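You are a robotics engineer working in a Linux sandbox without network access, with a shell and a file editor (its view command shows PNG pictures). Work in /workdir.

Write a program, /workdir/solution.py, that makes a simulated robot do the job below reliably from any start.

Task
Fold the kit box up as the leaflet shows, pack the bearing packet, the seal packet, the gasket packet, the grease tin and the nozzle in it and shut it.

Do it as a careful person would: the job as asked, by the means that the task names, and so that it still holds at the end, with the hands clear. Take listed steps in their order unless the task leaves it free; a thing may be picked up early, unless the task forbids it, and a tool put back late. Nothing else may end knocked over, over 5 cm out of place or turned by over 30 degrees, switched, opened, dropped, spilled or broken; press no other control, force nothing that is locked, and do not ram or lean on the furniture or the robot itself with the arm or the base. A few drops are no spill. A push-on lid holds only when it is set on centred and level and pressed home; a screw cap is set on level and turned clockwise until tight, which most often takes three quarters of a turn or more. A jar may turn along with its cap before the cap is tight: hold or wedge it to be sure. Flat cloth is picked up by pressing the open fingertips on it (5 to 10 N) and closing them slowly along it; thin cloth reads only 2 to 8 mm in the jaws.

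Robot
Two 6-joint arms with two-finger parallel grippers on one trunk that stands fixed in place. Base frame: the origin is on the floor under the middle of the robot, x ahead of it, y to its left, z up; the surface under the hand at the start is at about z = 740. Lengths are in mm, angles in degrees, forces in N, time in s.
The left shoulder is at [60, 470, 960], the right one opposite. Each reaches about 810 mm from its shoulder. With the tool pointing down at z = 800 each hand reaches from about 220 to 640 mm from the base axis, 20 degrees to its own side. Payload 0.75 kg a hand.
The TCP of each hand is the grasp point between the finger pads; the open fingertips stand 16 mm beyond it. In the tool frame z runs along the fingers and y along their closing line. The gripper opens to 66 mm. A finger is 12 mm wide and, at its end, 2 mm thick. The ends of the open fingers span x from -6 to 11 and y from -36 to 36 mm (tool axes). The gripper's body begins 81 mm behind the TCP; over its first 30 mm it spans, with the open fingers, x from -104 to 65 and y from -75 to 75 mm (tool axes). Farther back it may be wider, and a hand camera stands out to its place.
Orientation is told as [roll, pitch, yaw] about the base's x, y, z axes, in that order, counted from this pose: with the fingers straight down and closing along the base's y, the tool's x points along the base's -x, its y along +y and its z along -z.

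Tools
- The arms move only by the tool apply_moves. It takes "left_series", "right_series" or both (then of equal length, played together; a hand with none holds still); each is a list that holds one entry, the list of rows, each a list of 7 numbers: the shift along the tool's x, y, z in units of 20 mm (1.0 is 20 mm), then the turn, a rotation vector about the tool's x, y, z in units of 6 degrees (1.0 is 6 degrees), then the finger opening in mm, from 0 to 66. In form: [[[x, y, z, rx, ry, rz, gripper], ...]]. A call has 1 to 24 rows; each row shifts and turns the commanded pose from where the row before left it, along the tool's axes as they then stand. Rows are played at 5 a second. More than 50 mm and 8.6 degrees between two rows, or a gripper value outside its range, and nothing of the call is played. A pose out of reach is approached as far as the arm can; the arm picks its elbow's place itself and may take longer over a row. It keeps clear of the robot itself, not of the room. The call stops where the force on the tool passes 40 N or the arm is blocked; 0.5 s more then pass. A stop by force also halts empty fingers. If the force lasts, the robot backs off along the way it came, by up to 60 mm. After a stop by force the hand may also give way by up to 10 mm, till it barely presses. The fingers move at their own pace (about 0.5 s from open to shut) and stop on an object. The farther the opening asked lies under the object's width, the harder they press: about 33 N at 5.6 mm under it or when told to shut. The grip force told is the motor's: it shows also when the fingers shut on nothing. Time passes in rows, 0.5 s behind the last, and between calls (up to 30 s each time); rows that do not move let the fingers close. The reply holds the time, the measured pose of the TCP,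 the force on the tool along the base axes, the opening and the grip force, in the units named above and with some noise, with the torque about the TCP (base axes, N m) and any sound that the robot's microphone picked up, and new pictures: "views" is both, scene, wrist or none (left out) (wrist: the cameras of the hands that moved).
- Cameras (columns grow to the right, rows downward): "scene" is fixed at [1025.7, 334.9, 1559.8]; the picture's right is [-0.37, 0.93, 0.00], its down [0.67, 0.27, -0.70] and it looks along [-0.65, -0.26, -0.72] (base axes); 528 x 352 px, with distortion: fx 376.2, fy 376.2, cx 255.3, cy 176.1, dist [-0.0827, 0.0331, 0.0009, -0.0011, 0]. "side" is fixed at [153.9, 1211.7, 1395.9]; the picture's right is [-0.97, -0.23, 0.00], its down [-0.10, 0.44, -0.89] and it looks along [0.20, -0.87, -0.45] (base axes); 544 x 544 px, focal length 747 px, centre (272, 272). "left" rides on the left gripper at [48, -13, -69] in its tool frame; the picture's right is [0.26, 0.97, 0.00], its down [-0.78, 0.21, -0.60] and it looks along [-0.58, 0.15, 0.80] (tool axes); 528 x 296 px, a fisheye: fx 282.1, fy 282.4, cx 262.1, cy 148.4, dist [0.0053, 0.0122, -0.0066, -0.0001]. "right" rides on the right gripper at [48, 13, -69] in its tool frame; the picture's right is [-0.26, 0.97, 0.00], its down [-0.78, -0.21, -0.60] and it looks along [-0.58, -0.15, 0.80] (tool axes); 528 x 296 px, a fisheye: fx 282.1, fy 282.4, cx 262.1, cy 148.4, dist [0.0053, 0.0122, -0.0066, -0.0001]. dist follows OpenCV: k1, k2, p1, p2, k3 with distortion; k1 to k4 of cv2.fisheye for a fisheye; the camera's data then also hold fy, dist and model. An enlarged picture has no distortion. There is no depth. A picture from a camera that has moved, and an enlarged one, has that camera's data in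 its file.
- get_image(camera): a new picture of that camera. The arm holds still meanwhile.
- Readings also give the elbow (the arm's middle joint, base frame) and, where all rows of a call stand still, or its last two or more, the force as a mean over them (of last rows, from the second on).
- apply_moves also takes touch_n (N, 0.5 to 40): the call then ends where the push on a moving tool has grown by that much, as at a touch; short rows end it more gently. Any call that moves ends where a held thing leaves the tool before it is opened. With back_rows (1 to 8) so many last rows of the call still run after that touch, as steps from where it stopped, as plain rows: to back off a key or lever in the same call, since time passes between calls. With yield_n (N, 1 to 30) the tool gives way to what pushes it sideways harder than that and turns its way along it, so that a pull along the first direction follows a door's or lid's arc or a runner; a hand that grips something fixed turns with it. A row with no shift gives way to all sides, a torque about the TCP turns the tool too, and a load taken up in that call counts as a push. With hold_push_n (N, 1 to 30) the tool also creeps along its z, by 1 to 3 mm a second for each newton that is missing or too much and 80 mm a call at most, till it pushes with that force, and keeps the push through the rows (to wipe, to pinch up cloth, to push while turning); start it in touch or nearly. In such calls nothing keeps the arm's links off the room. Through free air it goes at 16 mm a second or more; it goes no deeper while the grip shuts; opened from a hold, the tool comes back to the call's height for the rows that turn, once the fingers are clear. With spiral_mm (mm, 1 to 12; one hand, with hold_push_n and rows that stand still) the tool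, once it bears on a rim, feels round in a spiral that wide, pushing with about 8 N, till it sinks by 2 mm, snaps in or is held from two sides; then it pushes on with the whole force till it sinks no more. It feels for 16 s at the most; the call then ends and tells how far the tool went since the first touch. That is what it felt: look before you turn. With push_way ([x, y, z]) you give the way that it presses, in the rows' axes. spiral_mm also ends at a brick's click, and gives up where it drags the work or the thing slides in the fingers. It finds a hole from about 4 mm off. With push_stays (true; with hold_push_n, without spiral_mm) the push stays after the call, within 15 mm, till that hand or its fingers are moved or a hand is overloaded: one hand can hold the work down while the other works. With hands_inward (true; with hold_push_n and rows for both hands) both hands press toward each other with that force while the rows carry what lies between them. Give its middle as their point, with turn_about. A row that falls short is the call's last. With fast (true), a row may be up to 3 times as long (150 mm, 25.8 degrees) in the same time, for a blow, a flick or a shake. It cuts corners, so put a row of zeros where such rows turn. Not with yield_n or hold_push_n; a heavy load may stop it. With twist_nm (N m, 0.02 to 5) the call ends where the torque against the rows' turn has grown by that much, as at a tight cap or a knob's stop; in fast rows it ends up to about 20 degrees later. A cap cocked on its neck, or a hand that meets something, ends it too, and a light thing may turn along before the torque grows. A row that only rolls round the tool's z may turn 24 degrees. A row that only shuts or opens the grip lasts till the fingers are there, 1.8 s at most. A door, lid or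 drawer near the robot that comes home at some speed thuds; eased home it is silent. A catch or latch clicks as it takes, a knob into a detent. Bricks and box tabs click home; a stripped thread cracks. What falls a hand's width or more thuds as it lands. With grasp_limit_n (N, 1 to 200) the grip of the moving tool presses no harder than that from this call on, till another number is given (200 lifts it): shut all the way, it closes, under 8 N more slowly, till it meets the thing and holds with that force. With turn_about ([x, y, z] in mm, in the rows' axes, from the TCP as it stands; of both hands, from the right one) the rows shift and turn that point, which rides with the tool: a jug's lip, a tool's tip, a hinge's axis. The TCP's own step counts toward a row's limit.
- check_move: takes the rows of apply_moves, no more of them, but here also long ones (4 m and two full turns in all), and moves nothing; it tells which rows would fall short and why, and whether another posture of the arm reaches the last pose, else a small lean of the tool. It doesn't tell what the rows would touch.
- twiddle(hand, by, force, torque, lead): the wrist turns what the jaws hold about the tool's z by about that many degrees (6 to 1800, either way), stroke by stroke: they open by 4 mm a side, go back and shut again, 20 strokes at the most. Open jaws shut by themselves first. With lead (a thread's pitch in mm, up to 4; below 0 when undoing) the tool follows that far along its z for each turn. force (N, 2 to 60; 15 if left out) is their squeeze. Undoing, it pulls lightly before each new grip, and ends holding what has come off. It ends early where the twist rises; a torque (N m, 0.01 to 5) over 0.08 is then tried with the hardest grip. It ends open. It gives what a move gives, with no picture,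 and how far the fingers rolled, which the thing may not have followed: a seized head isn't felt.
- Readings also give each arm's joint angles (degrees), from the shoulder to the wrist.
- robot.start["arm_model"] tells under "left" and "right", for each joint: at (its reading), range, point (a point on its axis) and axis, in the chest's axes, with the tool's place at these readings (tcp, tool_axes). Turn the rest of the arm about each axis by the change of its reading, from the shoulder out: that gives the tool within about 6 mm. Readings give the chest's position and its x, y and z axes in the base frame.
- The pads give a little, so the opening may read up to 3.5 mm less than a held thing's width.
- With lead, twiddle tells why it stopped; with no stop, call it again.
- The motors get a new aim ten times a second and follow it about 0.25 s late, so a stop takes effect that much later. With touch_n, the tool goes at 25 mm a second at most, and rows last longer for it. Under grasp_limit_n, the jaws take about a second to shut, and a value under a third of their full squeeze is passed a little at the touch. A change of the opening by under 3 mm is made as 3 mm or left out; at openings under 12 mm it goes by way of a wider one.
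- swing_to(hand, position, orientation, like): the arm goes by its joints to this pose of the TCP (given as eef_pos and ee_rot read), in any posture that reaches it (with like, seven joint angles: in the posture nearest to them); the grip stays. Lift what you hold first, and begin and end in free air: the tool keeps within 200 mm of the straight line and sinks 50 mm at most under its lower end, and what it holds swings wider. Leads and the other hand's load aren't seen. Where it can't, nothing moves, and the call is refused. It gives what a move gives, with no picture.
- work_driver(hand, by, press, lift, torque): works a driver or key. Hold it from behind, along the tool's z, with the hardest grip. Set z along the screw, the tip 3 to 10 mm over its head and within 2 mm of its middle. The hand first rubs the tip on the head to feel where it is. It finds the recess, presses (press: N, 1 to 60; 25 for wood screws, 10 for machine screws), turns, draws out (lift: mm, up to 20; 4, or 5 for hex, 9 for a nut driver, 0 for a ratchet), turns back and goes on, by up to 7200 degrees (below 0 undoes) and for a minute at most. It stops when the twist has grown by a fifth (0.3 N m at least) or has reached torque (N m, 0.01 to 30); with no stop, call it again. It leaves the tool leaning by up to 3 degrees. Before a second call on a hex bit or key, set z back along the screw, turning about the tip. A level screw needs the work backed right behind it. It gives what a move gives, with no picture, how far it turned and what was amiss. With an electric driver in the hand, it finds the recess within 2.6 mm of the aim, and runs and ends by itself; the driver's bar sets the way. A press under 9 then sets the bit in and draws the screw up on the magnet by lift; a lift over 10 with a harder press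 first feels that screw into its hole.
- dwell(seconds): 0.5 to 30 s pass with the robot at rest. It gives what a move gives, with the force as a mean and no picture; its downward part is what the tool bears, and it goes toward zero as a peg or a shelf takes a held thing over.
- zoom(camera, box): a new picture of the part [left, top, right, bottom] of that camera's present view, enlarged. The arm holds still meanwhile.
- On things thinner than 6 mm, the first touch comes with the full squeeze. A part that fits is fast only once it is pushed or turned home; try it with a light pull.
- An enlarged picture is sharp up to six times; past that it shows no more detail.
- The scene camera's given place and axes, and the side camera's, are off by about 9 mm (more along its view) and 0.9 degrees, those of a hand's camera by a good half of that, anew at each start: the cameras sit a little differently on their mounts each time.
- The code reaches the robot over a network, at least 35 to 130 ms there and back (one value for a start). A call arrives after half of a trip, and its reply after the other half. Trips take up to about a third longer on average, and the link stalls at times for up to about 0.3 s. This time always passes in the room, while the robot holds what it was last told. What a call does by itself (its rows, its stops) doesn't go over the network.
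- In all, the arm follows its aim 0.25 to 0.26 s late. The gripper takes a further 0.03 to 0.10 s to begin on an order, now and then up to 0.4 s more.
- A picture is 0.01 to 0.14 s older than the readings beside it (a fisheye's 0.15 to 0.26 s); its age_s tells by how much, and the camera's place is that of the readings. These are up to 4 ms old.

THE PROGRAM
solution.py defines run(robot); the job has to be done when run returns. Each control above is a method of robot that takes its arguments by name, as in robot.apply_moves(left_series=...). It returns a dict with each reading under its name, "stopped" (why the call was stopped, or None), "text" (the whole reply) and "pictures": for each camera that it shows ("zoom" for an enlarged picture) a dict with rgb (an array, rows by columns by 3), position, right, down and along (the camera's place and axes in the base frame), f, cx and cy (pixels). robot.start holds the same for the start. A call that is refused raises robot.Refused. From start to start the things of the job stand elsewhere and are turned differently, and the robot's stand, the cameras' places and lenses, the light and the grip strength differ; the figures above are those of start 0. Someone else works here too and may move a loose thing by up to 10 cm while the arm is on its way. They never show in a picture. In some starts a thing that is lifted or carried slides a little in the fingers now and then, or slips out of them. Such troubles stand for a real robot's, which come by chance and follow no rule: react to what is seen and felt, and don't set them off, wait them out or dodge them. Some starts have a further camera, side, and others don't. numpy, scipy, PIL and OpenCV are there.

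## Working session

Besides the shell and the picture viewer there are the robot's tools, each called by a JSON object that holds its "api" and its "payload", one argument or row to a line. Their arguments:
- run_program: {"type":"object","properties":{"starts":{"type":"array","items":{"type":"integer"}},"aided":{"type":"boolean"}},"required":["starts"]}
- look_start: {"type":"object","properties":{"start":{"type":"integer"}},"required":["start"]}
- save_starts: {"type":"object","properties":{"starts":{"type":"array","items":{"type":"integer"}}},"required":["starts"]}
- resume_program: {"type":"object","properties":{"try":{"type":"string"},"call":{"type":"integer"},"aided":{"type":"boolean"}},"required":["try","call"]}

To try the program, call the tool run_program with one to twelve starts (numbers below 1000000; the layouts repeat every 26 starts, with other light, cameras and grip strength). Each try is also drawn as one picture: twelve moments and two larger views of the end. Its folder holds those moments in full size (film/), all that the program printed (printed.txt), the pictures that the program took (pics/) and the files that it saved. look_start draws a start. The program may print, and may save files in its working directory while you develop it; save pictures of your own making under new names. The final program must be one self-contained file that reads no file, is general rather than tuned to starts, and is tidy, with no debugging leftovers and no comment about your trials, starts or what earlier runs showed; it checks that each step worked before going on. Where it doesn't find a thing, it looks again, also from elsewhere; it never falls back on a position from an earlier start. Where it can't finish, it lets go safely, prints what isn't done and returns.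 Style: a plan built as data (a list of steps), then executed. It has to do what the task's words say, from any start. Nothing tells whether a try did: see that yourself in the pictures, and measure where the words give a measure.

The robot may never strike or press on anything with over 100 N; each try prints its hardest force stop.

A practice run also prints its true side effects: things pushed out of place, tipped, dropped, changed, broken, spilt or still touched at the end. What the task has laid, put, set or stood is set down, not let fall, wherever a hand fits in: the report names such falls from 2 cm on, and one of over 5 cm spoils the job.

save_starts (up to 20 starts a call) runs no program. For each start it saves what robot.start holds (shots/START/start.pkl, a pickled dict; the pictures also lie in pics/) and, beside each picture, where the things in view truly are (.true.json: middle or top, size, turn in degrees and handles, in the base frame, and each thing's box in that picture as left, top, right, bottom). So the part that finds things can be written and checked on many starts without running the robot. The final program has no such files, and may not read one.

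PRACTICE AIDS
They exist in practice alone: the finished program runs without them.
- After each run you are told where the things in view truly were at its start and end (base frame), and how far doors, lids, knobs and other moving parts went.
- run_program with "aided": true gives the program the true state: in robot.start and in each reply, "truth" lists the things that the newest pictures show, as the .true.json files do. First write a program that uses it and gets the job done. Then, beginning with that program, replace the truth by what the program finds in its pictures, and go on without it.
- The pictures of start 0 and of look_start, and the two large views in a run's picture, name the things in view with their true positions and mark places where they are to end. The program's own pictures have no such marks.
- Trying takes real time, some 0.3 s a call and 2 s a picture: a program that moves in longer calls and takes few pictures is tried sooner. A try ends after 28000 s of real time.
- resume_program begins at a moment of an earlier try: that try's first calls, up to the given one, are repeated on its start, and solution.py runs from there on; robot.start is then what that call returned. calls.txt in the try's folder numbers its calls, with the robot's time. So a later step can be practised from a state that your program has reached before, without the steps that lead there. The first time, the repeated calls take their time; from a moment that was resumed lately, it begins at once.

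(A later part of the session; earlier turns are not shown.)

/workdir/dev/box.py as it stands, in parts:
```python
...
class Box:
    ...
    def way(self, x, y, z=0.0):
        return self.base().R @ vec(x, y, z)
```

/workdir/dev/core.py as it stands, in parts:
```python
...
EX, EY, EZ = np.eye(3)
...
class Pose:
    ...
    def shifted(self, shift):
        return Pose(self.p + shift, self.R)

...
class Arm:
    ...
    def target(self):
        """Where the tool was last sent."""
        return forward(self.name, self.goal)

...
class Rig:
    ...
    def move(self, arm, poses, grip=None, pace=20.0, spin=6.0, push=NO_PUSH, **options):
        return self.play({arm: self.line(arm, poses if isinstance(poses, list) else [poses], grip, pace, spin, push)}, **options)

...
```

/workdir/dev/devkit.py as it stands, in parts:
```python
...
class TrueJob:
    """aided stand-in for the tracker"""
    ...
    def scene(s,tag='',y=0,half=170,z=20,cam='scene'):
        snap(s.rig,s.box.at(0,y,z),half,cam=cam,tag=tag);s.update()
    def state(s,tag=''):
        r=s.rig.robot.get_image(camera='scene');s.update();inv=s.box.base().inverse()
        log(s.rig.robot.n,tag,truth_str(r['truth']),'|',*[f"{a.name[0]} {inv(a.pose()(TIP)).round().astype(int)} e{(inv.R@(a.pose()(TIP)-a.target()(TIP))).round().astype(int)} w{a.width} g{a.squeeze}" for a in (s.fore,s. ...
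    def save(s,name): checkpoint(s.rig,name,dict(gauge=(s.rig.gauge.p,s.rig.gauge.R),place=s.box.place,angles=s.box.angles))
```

```bash
cd /workdir; cat runs/047_start0/log.txt; ls runs/047_start0 runs/047_start0/pics; cat dev/core.py
```

```text
368 slid box[417, -12, 741] y-4 t0 FW=91 IW=121 LBE=76 LS=88 RBE=77 RFE=90 WT=58 | l [43 78 10] e[-5 -2 -8] w8.6 g16.8 r [  -3 -107    3] e[0 1 0] w0.0 g26.0
375 over box[426, -10, 742] y-3 t0 FW=90 IW=120 LBE=76 LS=88 RBE=77 RFE=90 RS=88 WT=60 | l [41 78 11] e[ 1  1 -7] w8.3 g16.5 r [-73  74  60] e[ 1 -1 -1] w0.0 g25.9
376 snap  box[426, -10, 742] y-3 t0 FW=90 IW=120 LBE=76 LFE=90 LS=88 RBE=77 RFE=90 RS=88 WT=60
CHECKPOINT ready call 377
379 P4 F[-0.6 -3.7  9.4] box[427, -10, 742] y-2 t0 FW=90 IW=120 LBE=76 LFE=90 LS=88 RBE=77 RFE=90 RS=88 WT=60 | l [42 78 11] e[ 2  2 -7] w8.3 g16.4 r [-72  75  54] e[ 2 -1  1] w0.0 g26.0
381 P12 F[-0.6 -1.3 16.1] box[427, -10, 742] y-2 t0 FW=90 IW=119 LBE=76 LFE=90 LS=88 RBE=77 RFE=90 RS=88 WT=60 | l [43 78 11] e[ 2  2 -7] w8.3 g16.4 r [-72  75  54] e[ 2 -1  1] w0.0 g25.8
383 P20 F[-0.1  1.9 22. ] box[427, -10, 742] y-2 t0 FW=90 IW=119 LBE=76 LFE=90 LS=88 RBE=77 RFE=90 RS=88 WT=61 | l [42 78 11] e[ 2  2 -7] w8.3 g16.9 r [-72  74  54] e[ 2 -1  1] w0.0 g25.7
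385 P27 F[ 0.8  4.3 28.7] box[427, -10, 742] y-2 t0 FW=90 IW=118 LBE=76 LFE=90 LS=88 RBE=77 RFE=90 RS=88 WT=61 | l [43 78 11] e[ 2  2 -7] w8.3 g17.3 r [-72  74  54] e[ 2 -2  1] w0.0 g25.7
387 P33 F[ 0.5  0.4 29.1] box[427, -10, 742] y-2 t0 FW=90 IW=116 LBE=76 LFE=90 LS=88 RBE=77 RFE=90 RS=88 WT=64 | l [42 78 11] e[ 2  1 -7] w8.3 g16.9 r [-72  74  53] e[ 1 -2  0] w0.0 g25.4
389 off box[426, -12, 742] y-2 t0 FW=90 IW=114 LBE=76 LFE=90 LS=88 RBE=77 RFE=90 RS=88 WT=66 | l [42 78 11] e[ 0  0 -7] w8.3 g16.3 r [-71  77  68] e[ 2 -1  0] w0.0 g25.8
391 open box[445, -14, 744] y-3 t1 FW=88 IW=106 LBE=76 LFE=90 LS=88 RBE=77 RFE=90 RS=88 WT=50 | l [43 70 20] e[ 2 -1  0] w24.6 g1.9 r [-91  77  68] e[ 2 -1  0] w0.0 g25.6
CHECKPOINT x call 392
runs/047_start0:
calls.pkl
calls.txt
ck_ready.pkl
ck_x.pkl
film
film.png
log.txt
pics
printed.txt
shots.pkl
solution.py

runs/047_start0/pics:
426_scene.json
426_scene.png
433_scene.json
433_scene.png
434_zoom.json
434_zoom.png
437_scene.json
437_scene.png
439_scene.json
439_scene.png
441_scene.json
441_scene.png
443_scene.json
443_scene.png
445_scene.json
445_scene.png
447_scene.json
447_scene.png
449_scene.json
449_scene.png
import cv2
import numpy as np
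from scipy import ndimage
from scipy.optimize import least_squares
from scipy.spatial.transform import Rotation

# ---------------------------------------------------------------- geometry

EX, EY, EZ = np.eye(3)
DOWN = np.diag([-1.0, 1.0, -1.0])
MIRROR = np.diag([1.0, -1.0, 1.0])
BENCH_Z = 740.0


class Failed(Exception):
    """A step that could not be done."""


def vec(*values):
    return np.array(values, float)


def unit(v):
    v = np.asarray(v, float)
    return v / np.linalg.norm(v)


def turn_by(rotvec):
    """Rotation matrix of a rotation vector in degrees."""
    return cv2.Rodrigues(np.radians(np.asarray(rotvec, float)))[0]


def turn(axis, degrees):
    return turn_by(np.asarray(axis, float) * degrees)


def turn_of(matrix):
    """Rotation vector in degrees of a rotation matrix."""
    return np.degrees(Rotation.from_matrix(matrix).as_rotvec())


def wrap(degrees):
    return (degrees + 180.0) % 360.0 - 180.0


def cos_sin(degrees):
    return np.cos(np.radians(degrees)), np.sin(np.radians(degrees))


def tool_axes(along, eye):
    """Tool orientation with the fingers along one direction and the camera's side toward another."""
    z = unit(along)
    x = unit(eye - z * np.dot(eye, z))
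    return np.column_stack([x, np.cross(z, x), z])


class Pose:
    """A rigid frame: origin p and axes R (columns)."""

    def __init__(self, p, R):
        self.p, self.R = np.asarray(p, float), R

    def __mul__(self, other):
        return Pose(self.p + self.R @ other.p, self.R @ other.R)

    def __call__(self, points):
        return np.asarray(points, float) @ self.R.T + self.p

    def inverse(self):
        return Pose(-self.R.T @ self.p, self.R.T)

    def shifted(self, shift):
        return Pose(self.p + shift, self.R)

    def nudged(self, six):
        """Shifted, and turned about its own origin, along the outer axes."""
        return Pose(self.p + six[:3], turn_by(six[3:]) @ self.R)

    def minus(self, other):
        return np.r_[self.p - other.p, turn_of(self.R @ other.R.T)]

    def about(self, point, axis, degrees):
        R = turn(axis, degrees)
        return Pose(point + R @ (self.p - point), R @ self.R)


def on_bench(x, y, yaw):
    return Pose([x, y, BENCH_Z], turn(EZ, yaw))


def placed(point, R, spot):
    """The tool pose of orientation R that has the tool's own point 'spot' at 'point'."""
    return Pose(np.asarray(point, float) - R @ spot, R)


# ---------------------------------------------------------------- the arms

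SHOULDER = vec(60, -470, 960)
FLANGE = turn(EY, -90) @ DOWN
JOINT_LOW = vec(-170, -95, 22, -170, -100, -170)
JOINT_HIGH = vec(170, 67, 174, 170, 121, 170)
JOINT_FRICTION = vec(0.26, 0.75, 0.54, 0.27, 0.16, 0.42)
JOINT_STIFFNESS = vec(0.75, 4.6, 3.96, 1.36, 0.65, 0.18)
JOINT_PACE = vec(4, 4, 5, 7, 6, 7)
TIP = vec(3.3, 0, 16)
NO_PUSH = np.zeros(3)


def forward(hand, q):
    waist = turn(EZ, q[0])
    forearm = waist @ turn(EY, q[1] + q[2] - 90)
    wrist = SHOULDER + waist @ turn(EY, q[1]) @ vec(60, 0, 300) + 300 * forearm[:, 0]
    R = forearm @ turn(EX, q[3]) @ turn(EY, q[4]) @ turn(EX, q[5]) @ FLANGE
    p = wrist + 200 * R[:, 2]
    return Pose(p, R) if hand == "right" else Pose(MIRROR @ p, MIRROR @ R @ MIRROR)


def inverse(hand, pose, near=None):
    """Joint angles for a tool pose, the wrist as near to 'near' as can be; None out of reach."""
    p, R = (pose.p, pose.R) if hand == "right" else (MIRROR @ pose.p, MIRROR @ pose.R @ MIRROR)
    wrist = p - 200 * R[:, 2] - SHOULDER
    upper, span = np.hypot(60, 300), np.linalg.norm(wrist)
    if not 60 < span < upper + 299:
        return None
    lift = np.degrees(np.arcsin(wrist[2] / span) + np.arccos((upper**2 + span**2 - 9e4) / (2 * upper * span)))
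    bend = np.degrees(np.arccos((upper**2 + 9e4 - span**2) / (600 * upper)))
    q = [np.degrees(np.arctan2(wrist[1], wrist[0])), 78.69 - lift, 191.31 - bend]
    M = (turn(EZ, q[0]) @ turn(EY, q[1] + q[2] - 90)).T @ R @ FLANGE.T
    roll, pitch, spin = np.degrees([np.arctan2(M[1, 0], -M[2, 0]), np.arccos(np.clip(M[0, 0], -1, 1)),
                                    np.arctan2(M[0, 1], M[0, 2])])
    ways = [np.r_[q, roll, pitch, spin], np.r_[q, wrap(roll + 180), -pitch, wrap(spin + 180)]]
    return min(ways, key=lambda way: abs(way[3] - (0 if near is None else near[3])))


def sag(q):
    """How far the joints hang behind their command under the arm's weight."""
    upper = 0.306 * np.sin(np.radians(q[1] + 11.3))
    fore = 0.3 * np.cos(np.radians(q[1] + q[2] - 90))
    hand = 0.2 * forward("right", np.r_[0, q[1:]]).R[0, 2]
    return vec(0, 0.13 + 3.83 * upper + 0.59 * fore + 0.56 * hand, -0.26 + 2.93 * fore + 1.2 * hand, 0, 0, 0)


def give(hand, q, force):
    """How far the joints give way while the fingertips push with a force."""
    here = forward(hand, q)(TIP)
    levers = np.array([forward(hand, q + 0.01 * e)(TIP) - here for e in np.eye(6)]) / np.radians(0.01) / 1000
    return levers @ force / JOINT_STIFFNESS


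class Arm:
    """One arm: what it reads, what it has been told, and the errors that calibration has found in it."""

    def __init__(self, name):
        self.name = name
        self.sign = 1 if name == "left" else -1
        self.shoulder = SHOULDER * (1, -self.sign, 1)
        self.errors = np.zeros(18)
        self.side = np.zeros(6)
        self.trim = np.zeros(6)
        self.grip = self.width = 66.0
        self.push = NO_PUSH
        self.lost = True
        self.reading = self.goal = self.command = self.force = self.squeeze = None

    def read(self, reply):
        q = np.delete(np.array(reply[self.name + "_joint angles"], float), 2)
        told = Pose(reply[self.name + "_eef_pos"],
                    Rotation.from_euler("xyz", reply[self.name + "_ee_rot"], degrees=True).as_matrix() @ DOWN)
        here = forward(self.name, q)
        weight = vec(10, 10, 10, 20, 20, 20)
        slopes = np.column_stack([forward(self.name, q + 0.01 * e).minus(here) * 100 * weight for e in np.eye(6)])
        self.reading = q + np.linalg.solve(slopes.T @ slopes + 400 * np.eye(6), slopes.T @ (told.minus(here) * weight))
        self.width = reply[self.name + "_width"]
        self.squeeze = reply[self.name + "_gripper_force"]
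        self.force = np.array(reply[self.name + "_wrist_force"], float)

    def joints(self):
        return self.reading + self.errors[:6] - self.errors[12:] * self.side

    def pose(self):
        """Where the tool truly is."""
        return forward(self.name, self.joints())

    def target(self):
        """Where the tool was last sent."""
        return forward(self.name, self.goal)

    def mount(self, errors=None):
        """The hand camera in the tool frame."""
        s = self.sign
        along = unit(vec(-0.577, 0.153 * s, 0.802))
        right = unit(np.cross(along, EZ)) * (1 if np.cross(along, EZ)[1] > 0 else -1)
        nominal = Pose([48, -13 * s, -69], np.column_stack([right, np.cross(along, right), along]))
        return nominal.nudged((self.errors if errors is None else errors)[6:12])

    def solve(self, pose, near=None):
        q = inverse(self.name, pose, self.goal if near is None else near)
        if q is None or np.any(q - self.errors[:6] < JOINT_LOW) or np.any(q - self.errors[:6] > JOINT_HIGH):
            return None
        return q

    def strain(self, poses):
        """How near a way comes to the end of the reach, a straight wrist or a joint's stop: 0 is far, 1 is close."""
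        q, worst = np.zeros(6), 0.0
        for pose in poses:
            q = self.solve(pose, q)
            if q is None:
                return 9.0
            reach = np.linalg.norm(pose.p - 200 * pose.R[:, 2] - self.shoulder)
            worst = max(worst, (reach - 565) / 35, (32 - q[4]) / 20, (abs(q[5]) - 130) / 35, (abs(q[3]) - 70) / 50)
        return worst

    def rows_to(self, q, grip, push=NO_PUSH):
        """Rows that bring the joints truly to q: the command leads by the sag, the play, the friction and the push."""
        self.side = np.clip(self.side + (q - self.goal) / 0.06, -1, 1)
        self.goal, self.grip, self.push = q, grip, push
        lead = (JOINT_FRICTION + self.errors[12:]) * self.side - sag(q) + self.trim
        if np.any(push):
            lead = lead + give(self.name, q, push)
        aim = forward(self.name, q - self.errors[:6] + lead)
        shift, spin = aim.p - self.command.p, turn_of(self.command.R.T @ aim.R)
        count = max(1, int(np.ceil(max(np.linalg.norm(shift) / 49, np.linalg.norm(spin) / 8.5))))
        rows = []
        for i in range(count):
            axes = self.command.R @ turn_by(spin * i / count)
            rows.append([float(v) for v in np.r_[axes.T @ shift / count / 20, spin / count / 6, grip]])
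        self.command = aim
        return rows


class Rig:
    """Both arms, moved in true coordinates."""

    def __init__(self, robot):
        self.robot = robot
        self.left, self.right = self.arms = Arm("left"), Arm("right")
        self.heard = ""
        self.take(robot.start)

    def take(self, reply):
        self.reply = reply
        self.heard += reply["text"]
        for arm in self.arms:
            arm.read(reply)

    def swing(self, arm, pose):
        """Go through free air to a pose; this also fixes the command, which rows can only shift."""
        q = arm.solve(pose, np.zeros(6))
        before = arm.joints()
        arm.command = forward(arm.name, q - arm.errors[:6] - sag(q))
        orientation = Rotation.from_matrix(arm.command.R @ DOWN).as_euler("xyz", degrees=True)
        self.take(self.robot.swing_to(hand=arm.name, position=arm.command.p.tolist(), orientation=orientation.tolist(),
                                      like=np.insert(q, 2, 0).tolist()))
        arm.side, arm.trim, arm.push, arm.lost = np.sign(q - before), np.zeros(6), NO_PUSH, False
        arm.goal = arm.joints()

    def play(self, tracks, rest=0, **options):
        """Play {arm: [(joint angles, opening), ...]}, a row each, both arms in step."""
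        series = {arm: [] for arm in tracks}
        for i in range(max(map(len, tracks.values())) + rest):
            steps = {arm: arm.rows_to(*track[min(i, len(track) - 1)]) for arm, track in tracks.items()}
            for arm, rows in steps.items():
                series[arm] += rows + [[0.0] * 6 + [arm.grip]] * (max(map(len, steps.values())) - len(rows))
        for i in range(0, len(next(iter(series.values()))), 24):
            self.take(self.robot.apply_moves(**{arm.name + "_series": [rows[i:i + 24]] for arm, rows in series.items()},
                                             **options))
            if self.reply["stopped"] or "out of reach" in self.reply["text"]:
                for arm in tracks:
                    arm.goal, arm.push, arm.lost = arm.joints(), NO_PUSH, True
                    arm.command = forward(arm.name, arm.reading - sag(arm.goal))
                return False
        return True

    def line(self, arm, poses, grip=None, pace=20.0, spin=6.0, push=NO_PUSH):
        """The track along straight lines through poses, at so many mm and degrees a row."""
        track, here, q, pushed = [], arm.target(), arm.goal, arm.push
        grips = grip if isinstance(grip, list) else [arm.grip if grip is None else grip] * len(poses)
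        for pose, opening, force in zip(poses, grips, push if isinstance(push, list) else [push] * len(poses)):
            step = pose.minus(here)
            count = max(1, int(np.ceil(max(np.linalg.norm(step[:3]) / pace, np.linalg.norm(step[3:]) / spin,
                                           np.linalg.norm(force - pushed) / 3) - 0.01)))
            for i in range(1, count + 1):
                q = arm.solve(here.nudged(step * i / count), q)
                if q is None:
                    raise Failed(f"the {arm.name} hand can't reach {pose.p.round()}")
                track.append((q, float(opening), pushed + (force - pushed) * i / count))
            here, pushed = pose, force
        return track

    def arc(self, arm, pose, grip=None):
        """The track to a pose along which all joints turn evenly."""
        q = arm.solve(pose, np.zeros(6))
        if q is None:
            raise Failed(f"the {arm.name} hand can't reach {pose.p.round()}")
        shares = np.linspace(0, 1, 13)
        way = [forward(arm.name, arm.goal + (q - arm.goal) * share) for share in shares]
        steps = np.array([b.minus(a) for a, b in zip(way, way[1:])])
        count = int(np.ceil(max(np.max(np.abs(q - arm.goal) / JOINT_PACE), 12 * np.linalg.norm(steps[:, :3], axis=1).max() / 38,
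                                12 * np.linalg.norm(steps[:, 3:], axis=1).max() / 7.5, 1)))
        arm.trim = np.zeros(6)
        return [(arm.goal + (q - arm.goal) * i / count, arm.grip if grip is None else float(grip)) for i in range(1, count + 1)]

    def move(self, arm, poses, grip=None, pace=20.0, spin=6.0, push=NO_PUSH, **options):
        return self.play({arm: self.line(arm, poses if isinstance(poses, list) else [poses], grip, pace, spin, push)}, **options)

    def travel(self, arm, pose, grip=None, rest=0):
        if arm.lost:
            self.swing(arm, arm.pose().shifted(15 * EZ))
        return self.play({arm: self.arc(arm, pose, grip)}, rest)

    def settle(self, arm, within=0.8):
        """In free air, take out what the joints still miss of their goal."""
        for _ in range(3):
            if np.linalg.norm(arm.pose().p - arm.target().p) < within:
                return
            miss = arm.goal - arm.reading - arm.errors[:6] + arm.errors[12:] * arm.side
            goal, arm.goal = arm.goal, arm.goal - miss
            arm.trim += np.where(np.abs(miss) > 0.12, miss, miss * (miss * arm.side > 0))
            arm.goal = np.where(np.abs(miss) > 0.12, arm.goal, goal)
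            self.play({arm: [(goal, arm.grip)]}, rest=1)
```

```bash
cd /workdir; cat dev/box.py dev/fold.py dev/work.py dev/devkit.py; cat dev/build.sh
```

```text
# ---------------------------------------------------------------- the box

CARD = 3.0
SIDES = {1: "far", -1: "near"}


def both_halves(half):
    return half + [(-x, y) for x, y in half[::-1]]


def panel_table():
    """For each panel: its parent, a point of its crease, the way to its free edge and its outline, all in the flat blank."""
    table = {
        "base": (None, None, None, both_halves([(86.5, 81.5), (86.5, -81.5)])),
        "front wall": ("base", (0, 81.5), (0, 1), both_halves([(87.7, 81.5), (87.7, 128.5)])),
        "wall top": ("front wall", (0, 128.5), (0, 1), both_halves([(83, 128.5), (83, 135.3)])),
        "inner wall": ("wall top", (0, 135.3), (0, 1),
                       both_halves([(83, 135.3), (80.7, 180), (65, 180), (63, 183), (32, 183), (30, 180)])),
        "back wall": ("base", (0, -81.5), (0, -1), both_halves([(86.5, -81.5), (86.5, -129)])),
        "lid": ("back wall", (0, -129), (0, -1), both_halves([(82.3, -129), (82.3, -282.6)])),
        "lid flap": ("lid", (0, -282.6), (0, -1), both_halves([(77, -282.6), (65.7, -321.5)]))}
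    for s, word in SIDES.items():
        for name, parent, (x, y), (dx, dy), outline in [
                ("side", "base", (86.5, 0), (1, 0), [(86.5, 78.6), (133.2, 78.6), (133.2, -78.6), (86.5, -78.6)]),
                ("front ear", word + " side", (110.5, 78.6), (0, 1),
                 [(89.6, 78.6), (89.6, 137.7), (121.5, 137.7), (131.5, 118), (131.5, 78.6)]),
                ("back ear", word + " side", (110.5, -78.6), (0, -1),
                 [(89.6, -78.6), (89.6, -132.7), (121.5, -132.7), (131.5, -113), (131.5, -78.6)]),
                ("wing", "lid", (82.3, -220), (1, 0), [(82.3, -135.5), (90, -137), (100.5, -146.5), (111, -160),
                                                       (121, -178), (121, -260.6), (82.3, -275.3)])]:
            table[f"{word} {name}"] = (parent, (s * x, y), (s * dx, dy), [(s * x, y) for x, y in outline])
    return table


PANELS = panel_table()
FLAPS = list(PANELS)[1:]
FLAP_WIDTH = {"side": 46.7, "wing": 38.7, "flap": 38.9, "wall": 44.7, "top": 51.5}


class Box:
    """The box as last seen: its place on the bench and the angle of each crease.

    In its own frame x points away from the robot and y to the front wall, whichever way round it lies."""

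    def __init__(self, place, angles=None):
        self.place = np.array(place, float)
        self.angles = dict(angles or dict.fromkeys(FLAPS, 0.0))
        self.flip = 1 if abs(wrap(place[2])) < 90 else -1

    def base(self):
        return on_bench(*self.place) * Pose(np.zeros(3), np.diag([self.flip, 1.0, 1.0]))

    def frames(self, changes=None):
        """For each panel the pose that takes it from the flat blank to where it is, or would be with other angles."""
        frames, angles = {"base": self.base()}, {**self.angles, **(changes or {})}
        for name in FLAPS:
            parent, point, out, _ = PANELS[name]
            fold = Pose(np.zeros(3), np.eye(3)).about(vec(*point, CARD / 2), vec(out[1], -out[0], 0), angles[name])
            frames[name] = frames[parent] * fold
        return frames

    def at(self, x, y, z=0.0):
        return self.base()(vec(x, y, z))

    def way(self, x, y, z=0.0):
        return self.base().R @ vec(x, y, z)


# ---------------------------------------------------------------- folding a flap that lies on the bench

RECESS = 5.8
HOVER = 75.0
LEVEL = -2.7
SQUEEZES = [11, 18, 30, 24, 30, 30, 14, 30]


def rest_angle(peak):
    """The angle that a crease springs back to."""
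    return 0.6 * max(peak - 12, 0)


class Straddle:
    """A hand over a crease: one fingertip presses the panel inside it, the other works the flap.

    The hand rolls about the pressing fingertip, which stands 'inside' mm from the crease."""

    def __init__(self, rig, arm, box, name, eye, along=0.0):
        self.rig, self.arm, self.eye = rig, arm, eye
        _, point, out, _ = PANELS[name]
        self.crease, self.out = box.at(*point) + along * eye, box.way(*out)
        self.width, self.angle = FLAP_WIDTH[name.split()[-1]], max(box.angles[name], 0)
        self.press = float(np.clip(25 - 11 * self.out @ unit((arm.shoulder - self.crease) * (1, 1, 0)), 17, 36 if self.angle < 3 else 26))
        self.inside = self.roll = 0.0
        for self.slant in range(0, 25, 4):
            ends = [self.pose(LEVEL, 66).shifted(-5 * self.out), self.pose(38, 40).shifted(-(15 + self.angle / 2) * self.out)]
            if arm.strain(ends) < 0.7:
                break

    def pose(self, roll, opening, height=CARD):
        c, s = cos_sin(roll)
        tip = self.crease - self.inside * self.out + height * EZ
        along = s * self.out - c * EZ
        axes = tool_axes(along - np.tan(np.radians(self.slant)) * self.eye, self.eye)
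        return placed(tip + (c * self.out + s * EZ) * opening / 2, axes, TIP + (4.8 * EX if self.slant else 0))

    def edge(self, roll, angle):
        """The flap's outer corner, across the jaws and up the fingers from the pressing fingertip."""
        (c, s), (cr, sr) = cos_sin(angle), cos_sin(roll)
        corner = vec(self.inside + self.width * c + s * CARD / 2, self.width * s - (1 + c) * CARD / 2)
        return corner @ (cr, sr), corner @ (-sr, cr)

    def opening(self, roll, angle):
        """The opening at which the outer finger holds the flap at this angle."""
        across, up = self.edge(roll, angle)
        at_edge = across - np.tan(np.radians(RECESS)) * max(up, 0)
        if angle < roll + 80:
            return at_edge
        c, s = cos_sin(angle)
        return max(at_edge, (self.inside * s + CARD / 2 * (1 + c)) / max(cos_sin(angle - roll)[1], 0.05))

    def carried(self, roll):
        """The stage at this roll while the flap's edge doesn't slide on the finger."""
        angles = np.arange(self.angle, 110)
        angle = np.interp(self.edge(LEVEL, self.angle)[1], [self.edge(roll, a)[1] for a in angles], angles)
        return roll, self.opening(roll, angle)

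    def go(self, stages, press, grip=None, lead=0.0, **options):
        """Move through (roll, opening) stages; the fingers are told 'grip', or 'lead' mm less than the opening."""
        self.roll = stages[-1][0]
        grips = [float(np.clip(opening - lead, 0, 66)) for _, opening in stages] if grip is None else grip
        track = self.rig.line(self.arm, [self.pose(*stage) for stage in stages], grips, pace=8, spin=4.5, push=-press * EZ)
        return self.rig.play({self.arm: track}, **options)

    def land(self, inside, press):
        self.inside = inside
        self.rig.travel(self.arm, self.pose(0, 66, HOVER), 66)
        self.rig.move(self.arm, self.pose(LEVEL, 66, 10), 66)
        self.rig.settle(self.arm, 1.5)
        return self.go([(LEVEL, 66)], 0) and self.go([(LEVEL, 66)], press)

    def leave(self):
        """Ease the press, open the fingers about the pressing one, roll back and rise."""
        width = self.arm.width
        self.go([(self.roll, width)], 9, lead=1)
        self.go([(self.roll, opening) for opening in np.linspace(width, 66, int((66 - width) / 4) + 2)[1:]] + [(0, 66)], 9)
        self.rig.move(self.arm, [self.pose(0, 66), self.pose(0, 66, HOVER)], 66)

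    def lift(self, squeeze):
        """Catch the edge of a low flap and roll it up as far as the arm reaches."""
        arm = self.arm
        if self.land(63 - self.opening(LEVEL, self.angle) + self.inside, self.press):
            self.go([self.carried(LEVEL)], self.press, 46, rest=5, grasp_limit_n=9)
            caught = arm.width
            self.go([self.carried(roll) for roll in np.r_[-2, -2, np.arange(-1, 16, 1.5)]], self.press, caught - 12, grasp_limit_n=squeeze)
            log("   caught", caught, arm.width, arm.squeeze)
            if arm.squeeze > 3 and not arm.lost:
                stages = [self.carried(roll) for roll in np.arange(16, 53, 2.0)]
                stages = [stage for stage in stages if arm.solve(self.pose(*stage).shifted(-12 * self.out)) is not None]
                self.go(stages, self.press, arm.width - 16, grasp_limit_n=10)
                log("   rolled", stages[-1], arm.width, arm.squeeze, truth_now(self.rig, self.arm))
        self.leave()

    def fold(self, peak):
        """Close the fingers on a flap that stands clear of the bench till it is bent to 'peak', or as far as the jaws allow."""
        inside = min(48, 62 - self.opening(LEVEL, self.angle) + self.inside)
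        peak, press = min(peak, 62 + 3 * inside), min(self.press, 22)
        if self.land(inside, press):
            way = np.linspace((LEVEL, self.angle), (LEVEL, self.angle + 22), 5)
            stages = [(roll, self.opening(roll, angle)) for roll, angle in way]
            self.go(stages, press, lead=2, rest=1, grasp_limit_n=16)
            log("   tried", self.arm.width, round(stages[-1][1], 1), self.arm.squeeze)
            if self.arm.width < stages[-1][1] + 5:
                stages = [(roll, self.opening(roll, angle)) for roll, angle in np.r_[np.linspace(way[-1], (33, peak - 22), 10)[1:], np.linspace((33, peak - 22), (29, peak), 5)[1:]]]
                self.go(stages, press, lead=6, rest=2, grasp_limit_n=30)
            else:
                self.go([self.carried(roll) for roll in np.arange(0, 45, 2.0)], press, self.arm.width - 10, grasp_limit_n=10)
            log("   folded", round(inside), peak, self.arm.width, round(stages[-1][1], 1), self.arm.squeeze, truth_now(self.rig, self.arm))
        self.leave()


def raise_flap(job, arm, name, eye, along, peak):
    """Work a flap that lies on the bench till it rests as one does that was bent to 'peak'."""
    squeezes = iter(SQUEEZES)
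    for _ in range(12):
        centre_box(job)
        hand = Straddle(job.rig, arm, job.box, name, job.box.way(*eye), along)
        if hand.angle > rest_angle(peak) - 7:
            return
        if hand.angle < 28:
            hand.lift(next(squeezes, 30) if hand.angle < 3 else 12)
        else:
            hand.fold(peak)
        job.look(arm, name)
    raise Failed(f"the {name} doesn't stay up")


# ---------------------------------------------------------------- work with both hands

def prop_pose(arm, point, lean=0.0):
    """Shut fingertips on a point, leaning away from the shoulder as far as the reach asks."""
    away = (point - arm.shoulder) * (1, 1, 0)
    c, s = cos_sin(max(lean, (np.linalg.norm(away) - 550) / 3.2))
    return placed(point, tool_axes(s * unit(away) - c * EZ, -away), TIP)


def hold_down(rig, spots, force):
    """Stand shut fingertips on {arm: pose} and press."""
    for arm, pose in spots.items():
        rig.travel(arm, pose.shifted(HOVER * EZ), 0)
    rig.play({arm: rig.line(arm, [pose.shifted(8 * EZ)]) for arm, pose in spots.items()})
    rig.play({arm: rig.line(arm, [pose, pose], pace=4, push=[NO_PUSH, -force * EZ]) for arm, pose in spots.items()})


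def lift_off(rig, *arms):
    """Take the press off and rise."""
    rig.play({arm: rig.line(arm, [Pose(np.r_[arm.pose().p[:2], arm.target().p[2]], arm.target().R).shifted(up * EZ)
                                  for up in (0, 12, HOVER)]) for arm in arms})


def slide_blank(job, goal):
    """Slide the blank along the bench under the fingertips of both hands."""
    rig, start = job.rig, job.box.place
    step = np.r_[goal[:2] - start[:2], wrap(goal[2] - start[2])]
    count = int(max(np.linalg.norm(step[:2]), 4 * abs(step[2])) / 8) + 2
    boxes = [Box(start + step * i / count) for i in range(count + 1)]
    ways = {arm: [prop_pose(arm, box.at(0, y, CARD)) for box in boxes] for arm, y in ((job.fore, 30), (job.aft, -200))}
    hold_down(rig, {arm: way[0] for arm, way in ways.items()}, 9)
    tracks = {}
    for arm, way in ways.items():
        pushes = [3 * unit(b(TIP) - a(TIP) + 1e-6) - 9 * EZ for a, b in zip(way, way[1:])]
        tracks[arm] = rig.line(arm, way[:1], push=pushes[0])[-1:] + [rig.line(arm, [pose], push=push)[-1] for pose, push in zip(way[1:], pushes)]
    rig.play(tracks, rest=1)
    lift_off(rig, *ways)


def centre_box(job):
    """Bring the box back to its working place if it has strayed."""
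    for _ in range(4):
        if np.linalg.norm(job.box.place[:2] - job.home[:2]) < 16 and abs(wrap(job.box.place[2] - job.home[2])) < 4:
            return
        slide_blank(job, job.home)
        job.rig.travel(job.aft, rest_pose(job.aft))
        job.look(job.fore)
    raise Failed("the box doesn't slide to its working place")


def pinch_pose(frame, point, inward, eye, depth=16.0):
    """Jaws across a panel, the fingertips 'depth' inside a point of its edge; all given in the flat blank."""
    along = frame.R @ unit(vec(*inward, 0))
    return placed(frame(vec(*point, CARD / 2)) + depth * along, tool_axes(along, frame.R @ vec(*eye, 0)), TIP)


def lever_far_side(job, tilt=54):
    """Hold the far side flat and tip the blank up by the near side, which breaks the far crease."""
    rig, box, arm = job.rig, job.box, job.fore
    grasp = pinch_pose(box.frames({"near side": max(box.angles["near side"], 75)})["near side"], (-133.2, 35), (1, -0.3), (0, 1), 24)
    rig.travel(arm, grasp.shifted(-50 * grasp.R[:, 2]), 36)
    hold_down(rig, {job.aft: prop_pose(job.aft, box.at(120, -88, CARD), 10)}, 22)
    rig.move(arm, grasp, pace=12)
    rig.move(arm, grasp, 0, rest=2, grasp_limit_n=20)
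    job.state("pinched")
    arc = [grasp.about(box.at(86.5, 0, CARD / 2), np.cross(EZ, box.way(1, 0)), a) for a in np.arange(3, tilt + 1, 3)]
    rig.move(arm, arc, rest=1)
    job.state("tilted")
    rig.move(arm, arc[::-2] + [grasp])
    rig.move(arm, grasp, 36, rest=1)
    rig.move(arm, grasp.shifted(-50 * grasp.R[:, 2]))
    lift_off(rig, job.aft)


def turn_ear(job, arm, name, peak=145):
    """Pinch an ear by its top edge and swing it in about its crease, with its side upright."""
    rig, box = job.rig, job.box
    side, (x, y), (_, out), _ = PANELS[name]
    s = np.sign(x)

    def pose(side_angle, angle, eye):
        spot = box.frames({side: side_angle, name: angle})[name](vec(s * 116.5, y + out * 31, CARD / 2))
        outward = box.frames({side: 90, name: angle})[name].R @ (out * EY)
        away = unit((spot - arm.shoulder) * (1, 1, 0)) * (s > 0)
        return placed(spot, tool_axes(0.18 * (outward @ away) * outward + 0.06 * away - EZ, eye * outward), TIP)

    eye = min((1, -1), key=lambda eye: arm.strain(pose(90, angle, eye) for angle in np.linspace(box.angles[name], peak, 15)))
    grasp = pose(max(box.angles[side], 80), box.angles[name], eye)
    rig.travel(arm, grasp.shifted(45 * EZ), 44)
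    rig.move(arm, grasp, pace=12)
    rig.move(arm, grasp, 0, rest=2, grasp_limit_n=12)
    rig.move(arm, [pose(88, angle, eye) for angle in np.linspace(box.angles[name], peak, 19)[1:]], spin=8.4, rest=1)
    rig.move(arm, [pose(80, angle, eye) for angle in np.linspace(peak, rest_angle(peak), 9)[1:]], spin=8.4)
    rig.move(arm, arm.target(), 30, rest=1)
    rig.move(arm, arm.target().shifted(55 * EZ))


def lift_front_wall(job):
    """Pull the front wall up by the standing inner wall: first with the base held down beside the crease, then from farther off."""
    rig, box, arm = job.rig, job.box, job.fore

    def pose(wall, slope):
        frame = box.frames({"front wall": wall, "inner wall": slope - box.angles["wall top"] - wall})["inner wall"]
        return placed(frame(vec(0, 157, CARD / 2)), tool_axes(frame.R @ vec(wall / 200, -1, 0), box.way(-1, 0)), TIP)

    start = box.angles["front wall"], sum(box.angles[name] for name in ("front wall", "wall top", "inner wall"))
    grasp = pose(*start)
    rig.travel(arm, grasp.shifted(-50 * grasp.R[:, 2]), 44)
    rig.move(arm, grasp, pace=12)
    if start[0] < 8:
        hold_down(rig, {job.aft: prop_pose(job.aft, box.at(0, 15, CARD), 20)}, 28)
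        rig.move(arm, grasp, 0, rest=2, grasp_limit_n=30)
        way = np.linspace(start, (45, 76), 12)[1:]
        rig.move(arm, [pose(*stage) for stage in way], push=[np.interp(wall, (0, 8, 20, 40), (0, 7, 7, 2)) * EZ for wall, _ in way], rest=1)
        job.state("broken")
        start = 22, 76
        rig.move(arm, pose(*start))
        lift_off(rig, job.aft)
    hold_down(rig, {job.aft: prop_pose(job.aft, box.at(0, -110, CARD))}, 22)
    rig.move(arm, arm.target(), 0, rest=2, grasp_limit_n=20)
    rig.move(arm, [pose(*stage).shifted(-2 * EZ) for stage in np.linspace(start, (92, 114), 14)[1:]], push=box.way(0, -2), rest=1)
    job.state("up")
    rig.move(arm, [pose(*stage) for stage in np.linspace((92, 114), (48, 98), 6)[1:]])
    rig.move(arm, arm.target(), 44, rest=1)
    rig.move(arm, arm.target().shifted(-40 * arm.target().R[:, 2]))


# ---------------------------------------------------------------- DEV ONLY
import pickle, time, os
np.set_printoptions(precision=1, suppress=True, linewidth=220)
def log(*a):
    with open('log.txt','a') as f: print(*a,file=f)
SHORT={'left side':'LS','right side':'RS','left front ear':'LFE','right front ear':'RFE','left back ear':'LBE','right back ear':'RBE','front wall':'FW','wall top':'WT','inner wall':'IW','back wall':'BW','lid':'LID','left lid wing':'LW','right lid wing':'RW','lid flap':'FL'}
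def truth_str(tr):
    o=[]
    for t in tr or []:
        if t['name']=='kit box': o.insert(0,f"box{[int(v) for v in t['centre']]} y{wrap(t['yaw']+180):.0f} t{t['tilt']}")
        elif 'now' in t and abs(t['now'])>=1: o.append(f"{SHORT[t['name'][8:]]}={t['now']:.0f}")
    return ' '.join(o[:1]+sorted(o[1:]))
class Spy:
    """wraps the robot, counts calls, keeps replies"""
    def __init__(s,robot): s.r=robot;s.start=robot.start;s.Refused=robot.Refused;s.n=0;s.calls=[];s.truth=robot.start.get('truth')
    def __getattr__(s,name):
        def f(**kw):
            r=getattr(s.r,name)(**kw);s.n+=1;s.truth=r.get('truth',s.truth)
            s.calls.append((name,kw,{k:v for k,v in r.items() if k!='pictures'}))
            if name in('apply_moves','swing_to','dwell'):
                ex=[x for x in r['text'].split('\n') if not x.startswith(('left_','right_','chest','t:','left joints','right joints','stops so far'))]
                if ex or r['stopped']: log('   !!',s.n,*[e[:130] for e in ex])
            return r
        return f
def true_box(rig):
    t={t['name']:t for t in rig.robot.truth}['kit box'];return on_bench(t['centre'][0],t['centre'][1],t['yaw']+180)
def show(rig,arm,tag='',spot=(0,0,0),box=None):
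    box=box or true_box(rig);P=arm.pose();T=arm.target();inv=box.inverse()
    log(rig.robot.n,tag,arm.name[0],'at',inv(P(spot)),'e',inv.R@(P(spot)-T(spot)),'F',inv.R@arm.force,'w',arm.width,'|',truth_str(rig.robot.truth))
def snap(rig,P,half=150,cam='scene',tag=''):
    v=View(rig.scene if cam=='scene' else rig.side);u=v.project(np.array([P]))[0];w=half*v.lens['f']/np.linalg.norm(P-v.pose.p)
    r=rig.robot.zoom(camera=cam,box=[int(u[0]-w),int(u[1]-w*.66),int(u[0]+w),int(u[1]+w*.66)])
    log(rig.robot.n,'snap',tag,truth_str(r.get('truth')))
def pic(rig,arm,tag=''):
    r=rig.robot.get_image(camera=arm.name);p=r['pictures'][arm.name]
    log(rig.robot.n,'pic',tag,arm.name[0],truth_str(r.get('truth')))
    rig.shots.append((rig.robot.n,arm.name,p,arm.pose()*arm.mount(),arm.pose(),arm.width,r.get('truth')))
def checkpoint(rig,name,extra=None):
    rig.take(rig.robot.dwell(seconds=0.5))
    st={a.name:{k:((v.p,v.R) if isinstance(v,Pose) else v) for k,v in a.__dict__.items()} for a in rig.arms}
    pickle.dump((st,rig.scene,rig.side,rig.robot.n,extra),open(f'ck_{name}.pkl','wb'));log('CHECKPOINT',name,'call',rig.robot.n)
def restore(rig,blob):
    st,rig.scene,rig.side,rig.robot.n,extra=pickle.loads(blob)
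    for a in rig.arms:
        a.lost=False;a.__dict__.update(st[a.name]);a.command=Pose(*a.command)
    return extra
def dev_rig(robot):
    rig=Rig(Spy(robot));rig.shots=[]
    rig.scene=robot.start['pictures'].get('scene');rig.side=robot.start['pictures'].get('side');return rig
def finish(rig):
    pickle.dump(rig.robot.calls,open('calls.pkl','wb'))
    pickle.dump([(n,h,p,(c.p,c.R),(t.p,t.R),w,tr) for n,h,p,c,t,w,tr in rig.shots],open('shots.pkl','wb'))
def run(robot):
    rig=dev_rig(robot)
    try: experiment(rig)
    except Exception:
        import traceback;log(traceback.format_exc())
    finish(rig)
def resume(rig,path):
    return restore(rig,open('/workdir/runs/'+path,'rb').read())
def lean(toward,deg):
    """fingers' direction: down, pointing by deg toward a horizontal direction"""
    return unit(np.asarray(toward,float))*np.sin(np.radians(deg))-EZ*np.cos(np.radians(deg))
def ramp(rig,goals,n=3,rest=1,**kw):
    """goals {arm:(pose,grip,push)} reached together in n rows"""
    tracks={}
    for arm,(pose,grip,push) in goals.items():
        here,q=arm.target(),arm.goal;step=(pose or here).minus(here);tr=[]
        for i in range(1,n+1):
            q=arm.solve(here.nudged(step*i/n),q)
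            if q is None: raise Failed('reach')
            tr.append((q,float(arm.grip+(grip-arm.grip)*i/n),arm.push+(push-arm.push)*i/n))
        tracks[arm]=tr
    return rig.play(tracks,rest,**kw)
def angle(rig,short):
    for t in rig.robot.truth:
        if 'now' in t and SHORT[t['name'][8:]]==short: return t['now']
def moved(rig,box0,true0):
    """calibrated box frame after the true box moved"""
    return box0*true0.inverse()*true_box(rig)
def truth_now(rig,arm):
    if rig.robot.truth is None: return ''
    rig.robot.get_image(camera=arm.name);return truth_str(rig.robot.truth)
def tbox(rig):
    """aided: box frame in calibrated coordinates"""
    return rig.gauge*true_box(rig)

def own_name(n,flip):
    a,b=('far','near')[::flip];return n.replace('lid wing','wing').replace('left',a).replace('right',b)
class TrueJob:
    """aided stand-in for the tracker"""
    def __init__(s,rig,path):
        s.rig=rig;ex=resume(rig,path)
        if isinstance(ex,dict): rig.gauge=Pose(*ex['gauge']);s.box=Box(ex['place'],ex['angles'])
        else: rig.gauge=on_bench(*ex)*true_box(rig).inverse();s.box=Box(ex)
        s.fore,s.aft=rig.arms[::s.box.flip]
    def update(s):
        b=tbox(s.rig);s.box.place=vec(b.p[0],b.p[1],np.degrees(np.arctan2(b.R[1,0],b.R[0,0])))
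        for t in s.rig.robot.truth:
            if 'now' in t: s.box.angles[own_name(t['name'][8:],s.box.flip)]=t['now']
    def look(s,arm,name=None,view=True):
        rig=s.rig
        if view:
            for d,sl in((290,-15),(260,-10),(230,0)):
                pose=look_pose(arm,s.box.at(0,-10 if name not in('lid','lid flap','far wing','near wing') else -170),d,-55*arm.sign,sl)
                if arm.solve(pose,np.zeros(6)) is not None: break
            rig.travel(arm,pose,66,rest=1)
        pic(rig,arm,name);s.update()
    def scene(s,tag='',y=0,half=170,z=20,cam='scene'):
        snap(s.rig,s.box.at(0,y,z),half,cam=cam,tag=tag);s.update()
    def state(s,tag=''):
        r=s.rig.robot.get_image(camera='scene');s.update();inv=s.box.base().inverse()
        log(s.rig.robot.n,tag,truth_str(r['truth']),'|',*[f"{a.name[0]} {inv(a.pose()(TIP)).round().astype(int)} e{(inv.R@(a.pose()(TIP)-a.target()(TIP))).round().astype(int)} w{a.width} g{a.squeeze}" for a in (s.fore,s.aft) if a.pose().p[2]<950])
    def save(s,name): checkpoint(s.rig,name,dict(gauge=(s.rig.gauge.p,s.rig.gauge.R),place=s.box.place,angles=s.box.angles))
#!/bin/bash
cd /workdir; cat dev/core.py dev/box.py dev/vision.py dev/calib.py dev/fold.py dev/work.py dev/devkit.py "$@" > solution.py; python3 -m py_compile solution.py
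```

```bash
cd /workdir
cat > tmp/e.py <<'E'
def experiment(rig):
    job=TrueJob(rig,'047_start0/ck_ready.pkl');F,A=job.fore,job.aft;box=job.box
    top=A.target().shifted(-8*EZ)
    rig.move(A,top,push=-14*EZ,pace=3,rest=1);job.state('touch')
    rig.move(F,F.target().shifted(box.way(0,-2.5)),15,rest=2);job.state('loose')
    for p in(20,26,32):
        rig.move(A,top.shifted(-2*EZ),push=-p*EZ,pace=3,rest=3);job.state(f'P{p} F{A.force}')
        if 'click' in rig.heard: break
    job.scene(y=60,half=110,cam='scene')
    for lim in (8,14,30):
        rig.move(F,F.target(),0,rest=5,grasp_limit_n=lim,push=-2*EZ);job.state(f'sq{lim}')
        if 'click' in rig.heard: break
    rig.move(A,top.shifted(15*EZ),rest=1);job.state('off')
    rig.move(F,F.target(),24,rest=2);job.state('open')
    job.save('x')
E
dev/build.sh tmp/e.py
```

```text
(no output)
```

{"api": "resume_program", "payload": {
  "try": "047_start0",
  "call": 377,
  "aided": true
}}

```text
start 0: the program ran to its end; ended at 745 s after 22 calls; force stops 0; side effects: kit box front is still touched; kit box inner is still touched; picture: runs/048_start0/film.png
truly, at the start (base frame, mm): kit box middle [395.0, 81.0, 741.0], turned -178.0 degrees; bearing packet middle [542.0, 337.0, 754.0], turned 144.0 degrees; kit box inside top [395.0, 80.0, 743.0], turned -178.0 degrees; seal packet middle [380.0, 363.0, 753.0], turned 2.0 degrees; gasket packet middle [480.0, 474.0, 749.0], turned 61.0 degrees; grease tin middle [295.0, -305.0, 751.0], turned -36.0 degrees; nozzle middle [463.0, -413.0, 755.0], turned -95.0 degrees; kit box back wall middle [398.0, -24.0, 741.0], turned to -0.0 degrees (shut 90.0, open 0.0); kit box right back ear middle [288.0, -26.0, 741.0], turned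 to 0.0 degrees (shut 90.0, open 0.0); kit box lid middle [401.0, -124.0, 741.0], turned to 0.0 degrees (shut 90.0, open 0.0); kit box right lid wing middle [301.0, -130.0, 741.0], turned to 0.0 degrees (shut 90.0, open 0.0); kit box inner wall middle [391.0, 240.0, 741.0], turned to 0.0 degrees (shut 90.0, open 0.0); kit box right side middle [285.0, 78.0, 741.0], turned to 0.0 degrees (shut 90.0, open 0.0); kit box wall top middle [392.0, 213.0, 741.0], turned to -0.0 degrees (shut 90.0, open 0.0); kit box left back ear middle [508.0, -20.0, 741.0], turned to 0.0 degrees (shut 90.0, open 0.0); kit box front wall middle [392.0, 187.0, 741.0], turned to -0.0 degrees (shut 90.0, open 0.0)
truly, at the end (base frame, mm): kit box middle [428.0, -11.0, 741.0], turned 179.0 degrees; bearing packet middle [542.0, 337.0, 754.0], turned 144.0 degrees; kit box inside top [428.0, -13.0, 743.0], turned 179.0 degrees; seal packet middle [380.0, 363.0, 753.0], turned 2.0 degrees; gasket packet middle [480.0, 474.0, 749.0], turned 61.0 degrees; grease tin middle [295.0, -305.0, 751.0], turned -36.0 degrees; nozzle middle [463.0, -413.0, 755.0], turned -95.0 degrees; kit box left front ear middle [488.0, 66.0, 766.0], turned to 89.5 degrees (shut 90.0, open 0.0); kit box inner wall middle [429.0, 57.0, 771.0], turned to 102.1 degrees (shut 90.0, open 0.0); kit box front wall middle [430.0, 71.0, 765.0], turned to 88.4 degrees (shut 90.0, open 0.0); kit box wall top middle [430.0, 69.0, 790.0], turned to 57.3 degrees (shut 90.0, open 0.0); kit box right front ear middle [371.0, 68.0, 766.0], turned to 89.5 degrees (shut 90.0, open 0.0); kit box left side middle [515.0, -14.0, 765.0], turned to 88.1 degrees (shut 90.0, open 0.0); kit box right side middle [340.0, -9.0, 765.0], turned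 to 88.1 degrees (shut 90.0, open 0.0); kit box left back ear middle [487.0, -97.0, 766.0], turned to 76.2 degrees (shut 90.0, open 0.0); kit box right back ear middle [364.0, -94.0, 766.0], turned to 77.2 degrees (shut 90.0, open 0.0)
truly, parts that move: kit box back wall turns from 90 (shut) to 0 (open) degrees: -0 at the start, -0.5 to -0 on the way, -0 at the end; kit box right back ear turns from 90 (shut) to 0 (open) degrees: 0 at the start, 0 to 77.3 on the way, 77.2 at the end; kit box lid turns from 90 (shut) to 0 (open) degrees: 0 at the start, 0 to 0.1 on the way, 0 at the end; kit box right lid wing turns from 90 (shut) to 0 (open) degrees: 0 at the start, 0 to 0 on the way, 0 at the end; kit box inner wall turns from 90 (shut) to 0 (open) degrees: 0 at the start, 0 to 121.1 on the way, 102.1 at the end; kit box right side turns from 90 (shut) to 0 (open) degrees: 0 at the start, 0 to 88.6 on the way, 88.1 at the end; kit box wall top turns from 90 (shut) to 0 (open) degrees: -0 at the start, -0 to 74.7 on the way, 57.3 at the end; kit box left back ear turns from 90 (shut) to 0 (open) degrees: 0 at the start, 0 to 76.3 on the way, 76.2 at the end
```

```bash
cd /workdir; cat $(ls -d runs/*|tail -1)/log.txt
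```

```text
379 touch box[426, -10, 742] y-2 t0 FW=90 IW=119 LBE=76 LS=88 RBE=77 RFE=90 RS=88 WT=60 | l [43 77 11] e[ 1  1 -7] w8.3 g16.9 r [-71  73  54] e[ 1 -3  1] w0.0 g25.2
381 loose box[426, -11, 742] y-3 t0 FW=90 IW=104 LBE=76 LS=88 RBE=77 RFE=90 RS=88 WT=70 | l [41 77 14] e[ 1  1 -4] w13.4 g2.6 r [-72  72  53] e[ 1 -3  0] w0.0 g25.6
383 P20 F[-0.4  3.2 25. ] box[426, -11, 742] y-3 t0 FW=89 IW=103 LBE=76 LS=88 RBE=77 RFE=90 RS=88 WT=71 | l [41 77 14] e[ 1  1 -4] w13.4 g2.4 r [-72  73  53] e[ 1 -3  2] w0.0 g26.0
385 P26 F[ 0.1  3.2 29.7] box[425, -11, 742] y-3 t0 FW=89 IW=103 LBE=76 LS=88 RBE=77 RFE=90 RS=88 WT=71 | l [42 77 14] e[ 1  1 -4] w13.4 g2.5 r [-71  73  53] e[ 1 -3  2] w0.0 g25.9
387 P32 F[ 0.1  3.5 34.6] box[425, -11, 742] y-3 t0 FW=89 IW=103 LBE=76 LS=88 RBE=77 RFE=90 RS=88 WT=71 | l [42 77 14] e[ 1  1 -4] w13.4 g2.4 r [-71  73  52] e[ 1 -3  1] w0.0 g25.9
388 snap  box[425, -11, 742] y-3 t0 FW=89 IW=103 LBE=76 LFE=90 LS=88 RBE=77 RFE=90 RS=88 WT=71
390 sq8 box[425, -11, 742] y-3 t0 FW=89 IW=103 LBE=76 LFE=90 LS=88 RBE=77 RFE=90 RS=88 WT=71 | l [42 77 14] e[ 1  1 -4] w12.8 g8.2 r [-71  73  52] e[ 1 -3  1] w0.0 g25.9
392 sq14 box[425, -11, 741] y-3 t0 FW=90 IW=103 LBE=76 LFE=90 LS=88 RBE=77 RFE=90 RS=88 WT=71 | l [42 77 14] e[ 1  1 -4] w12.8 g11.4 r [-71  73  52] e[ 1 -3  1] w0.0 g25.7
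394 sq30 box[425, -11, 742] y-3 t0 FW=90 IW=106 LBE=76 LFE=90 LS=89 RBE=77 RFE=90 RS=89 WT=74 | l [42 78 14] e[ 1  2 -4] w8.3 g31.6 r [-71  72  52] e[ 2 -3  1] w0.0 g25.6
396 off box[426, -14, 742] y-2 t0 FW=90 IW=106 LBE=76 LFE=90 LS=89 RBE=77 RFE=90 RS=89 WT=75 | l [42 79 14] e[ 0  1 -4] w8.3 g30.5 r [-71  78  66] e[ 2 -2 -2] w0.0 g25.8
398 open box[428, -11, 742] y-1 t0 FW=88 IW=102 LBE=76 LFE=90 LS=88 RBE=77 RFE=90 RS=88 WT=57 | l [42 72 15] e[ 1 -3 -3] w23.0 g0.5 r [-71  77  67] e[ 2 -1 -1] w0.0 g25.9
CHECKPOINT x call 399
```

```bash
cd /workdir; cat > tmp/e.py <<'E'
def experiment(rig):
    job=TrueJob(rig,'047_start0/ck_ready.pkl');F,A=job.fore,job.aft;box=job.box
    top=A.target().shifted(-8*EZ)
    rig.move(F,F.target().shifted(box.way(0,-1)),15,rest=2,grasp_limit_n=5);job.state('loose')
    rig.move(F,F.target(),0,rest=8,grasp_limit_n=5);job.state('light')
    for p in(8,14,20,26,32):
        rig.move(A,top.shifted(-2*EZ),push=-p*EZ,pace=3,rest=3);job.state(f'P{p} F{A.force}')
        if 'click' in rig.heard: break
    if 'click' not in rig.heard:
        rig.move(F,F.target(),0,rest=5,grasp_limit_n=30);job.state(f'sq')
        rig.move(F,F.target(),14,rest=5,grasp_limit_n=5);job.state(f'loose')
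    rig.move(A,top.shifted(15*EZ),rest=1);job.state('off')
    rig.move(F,F.target(),24,rest=2);job.state('open')
    job.save('x')
E
dev/build.sh tmp/e.py
```

```text
(no output)
```

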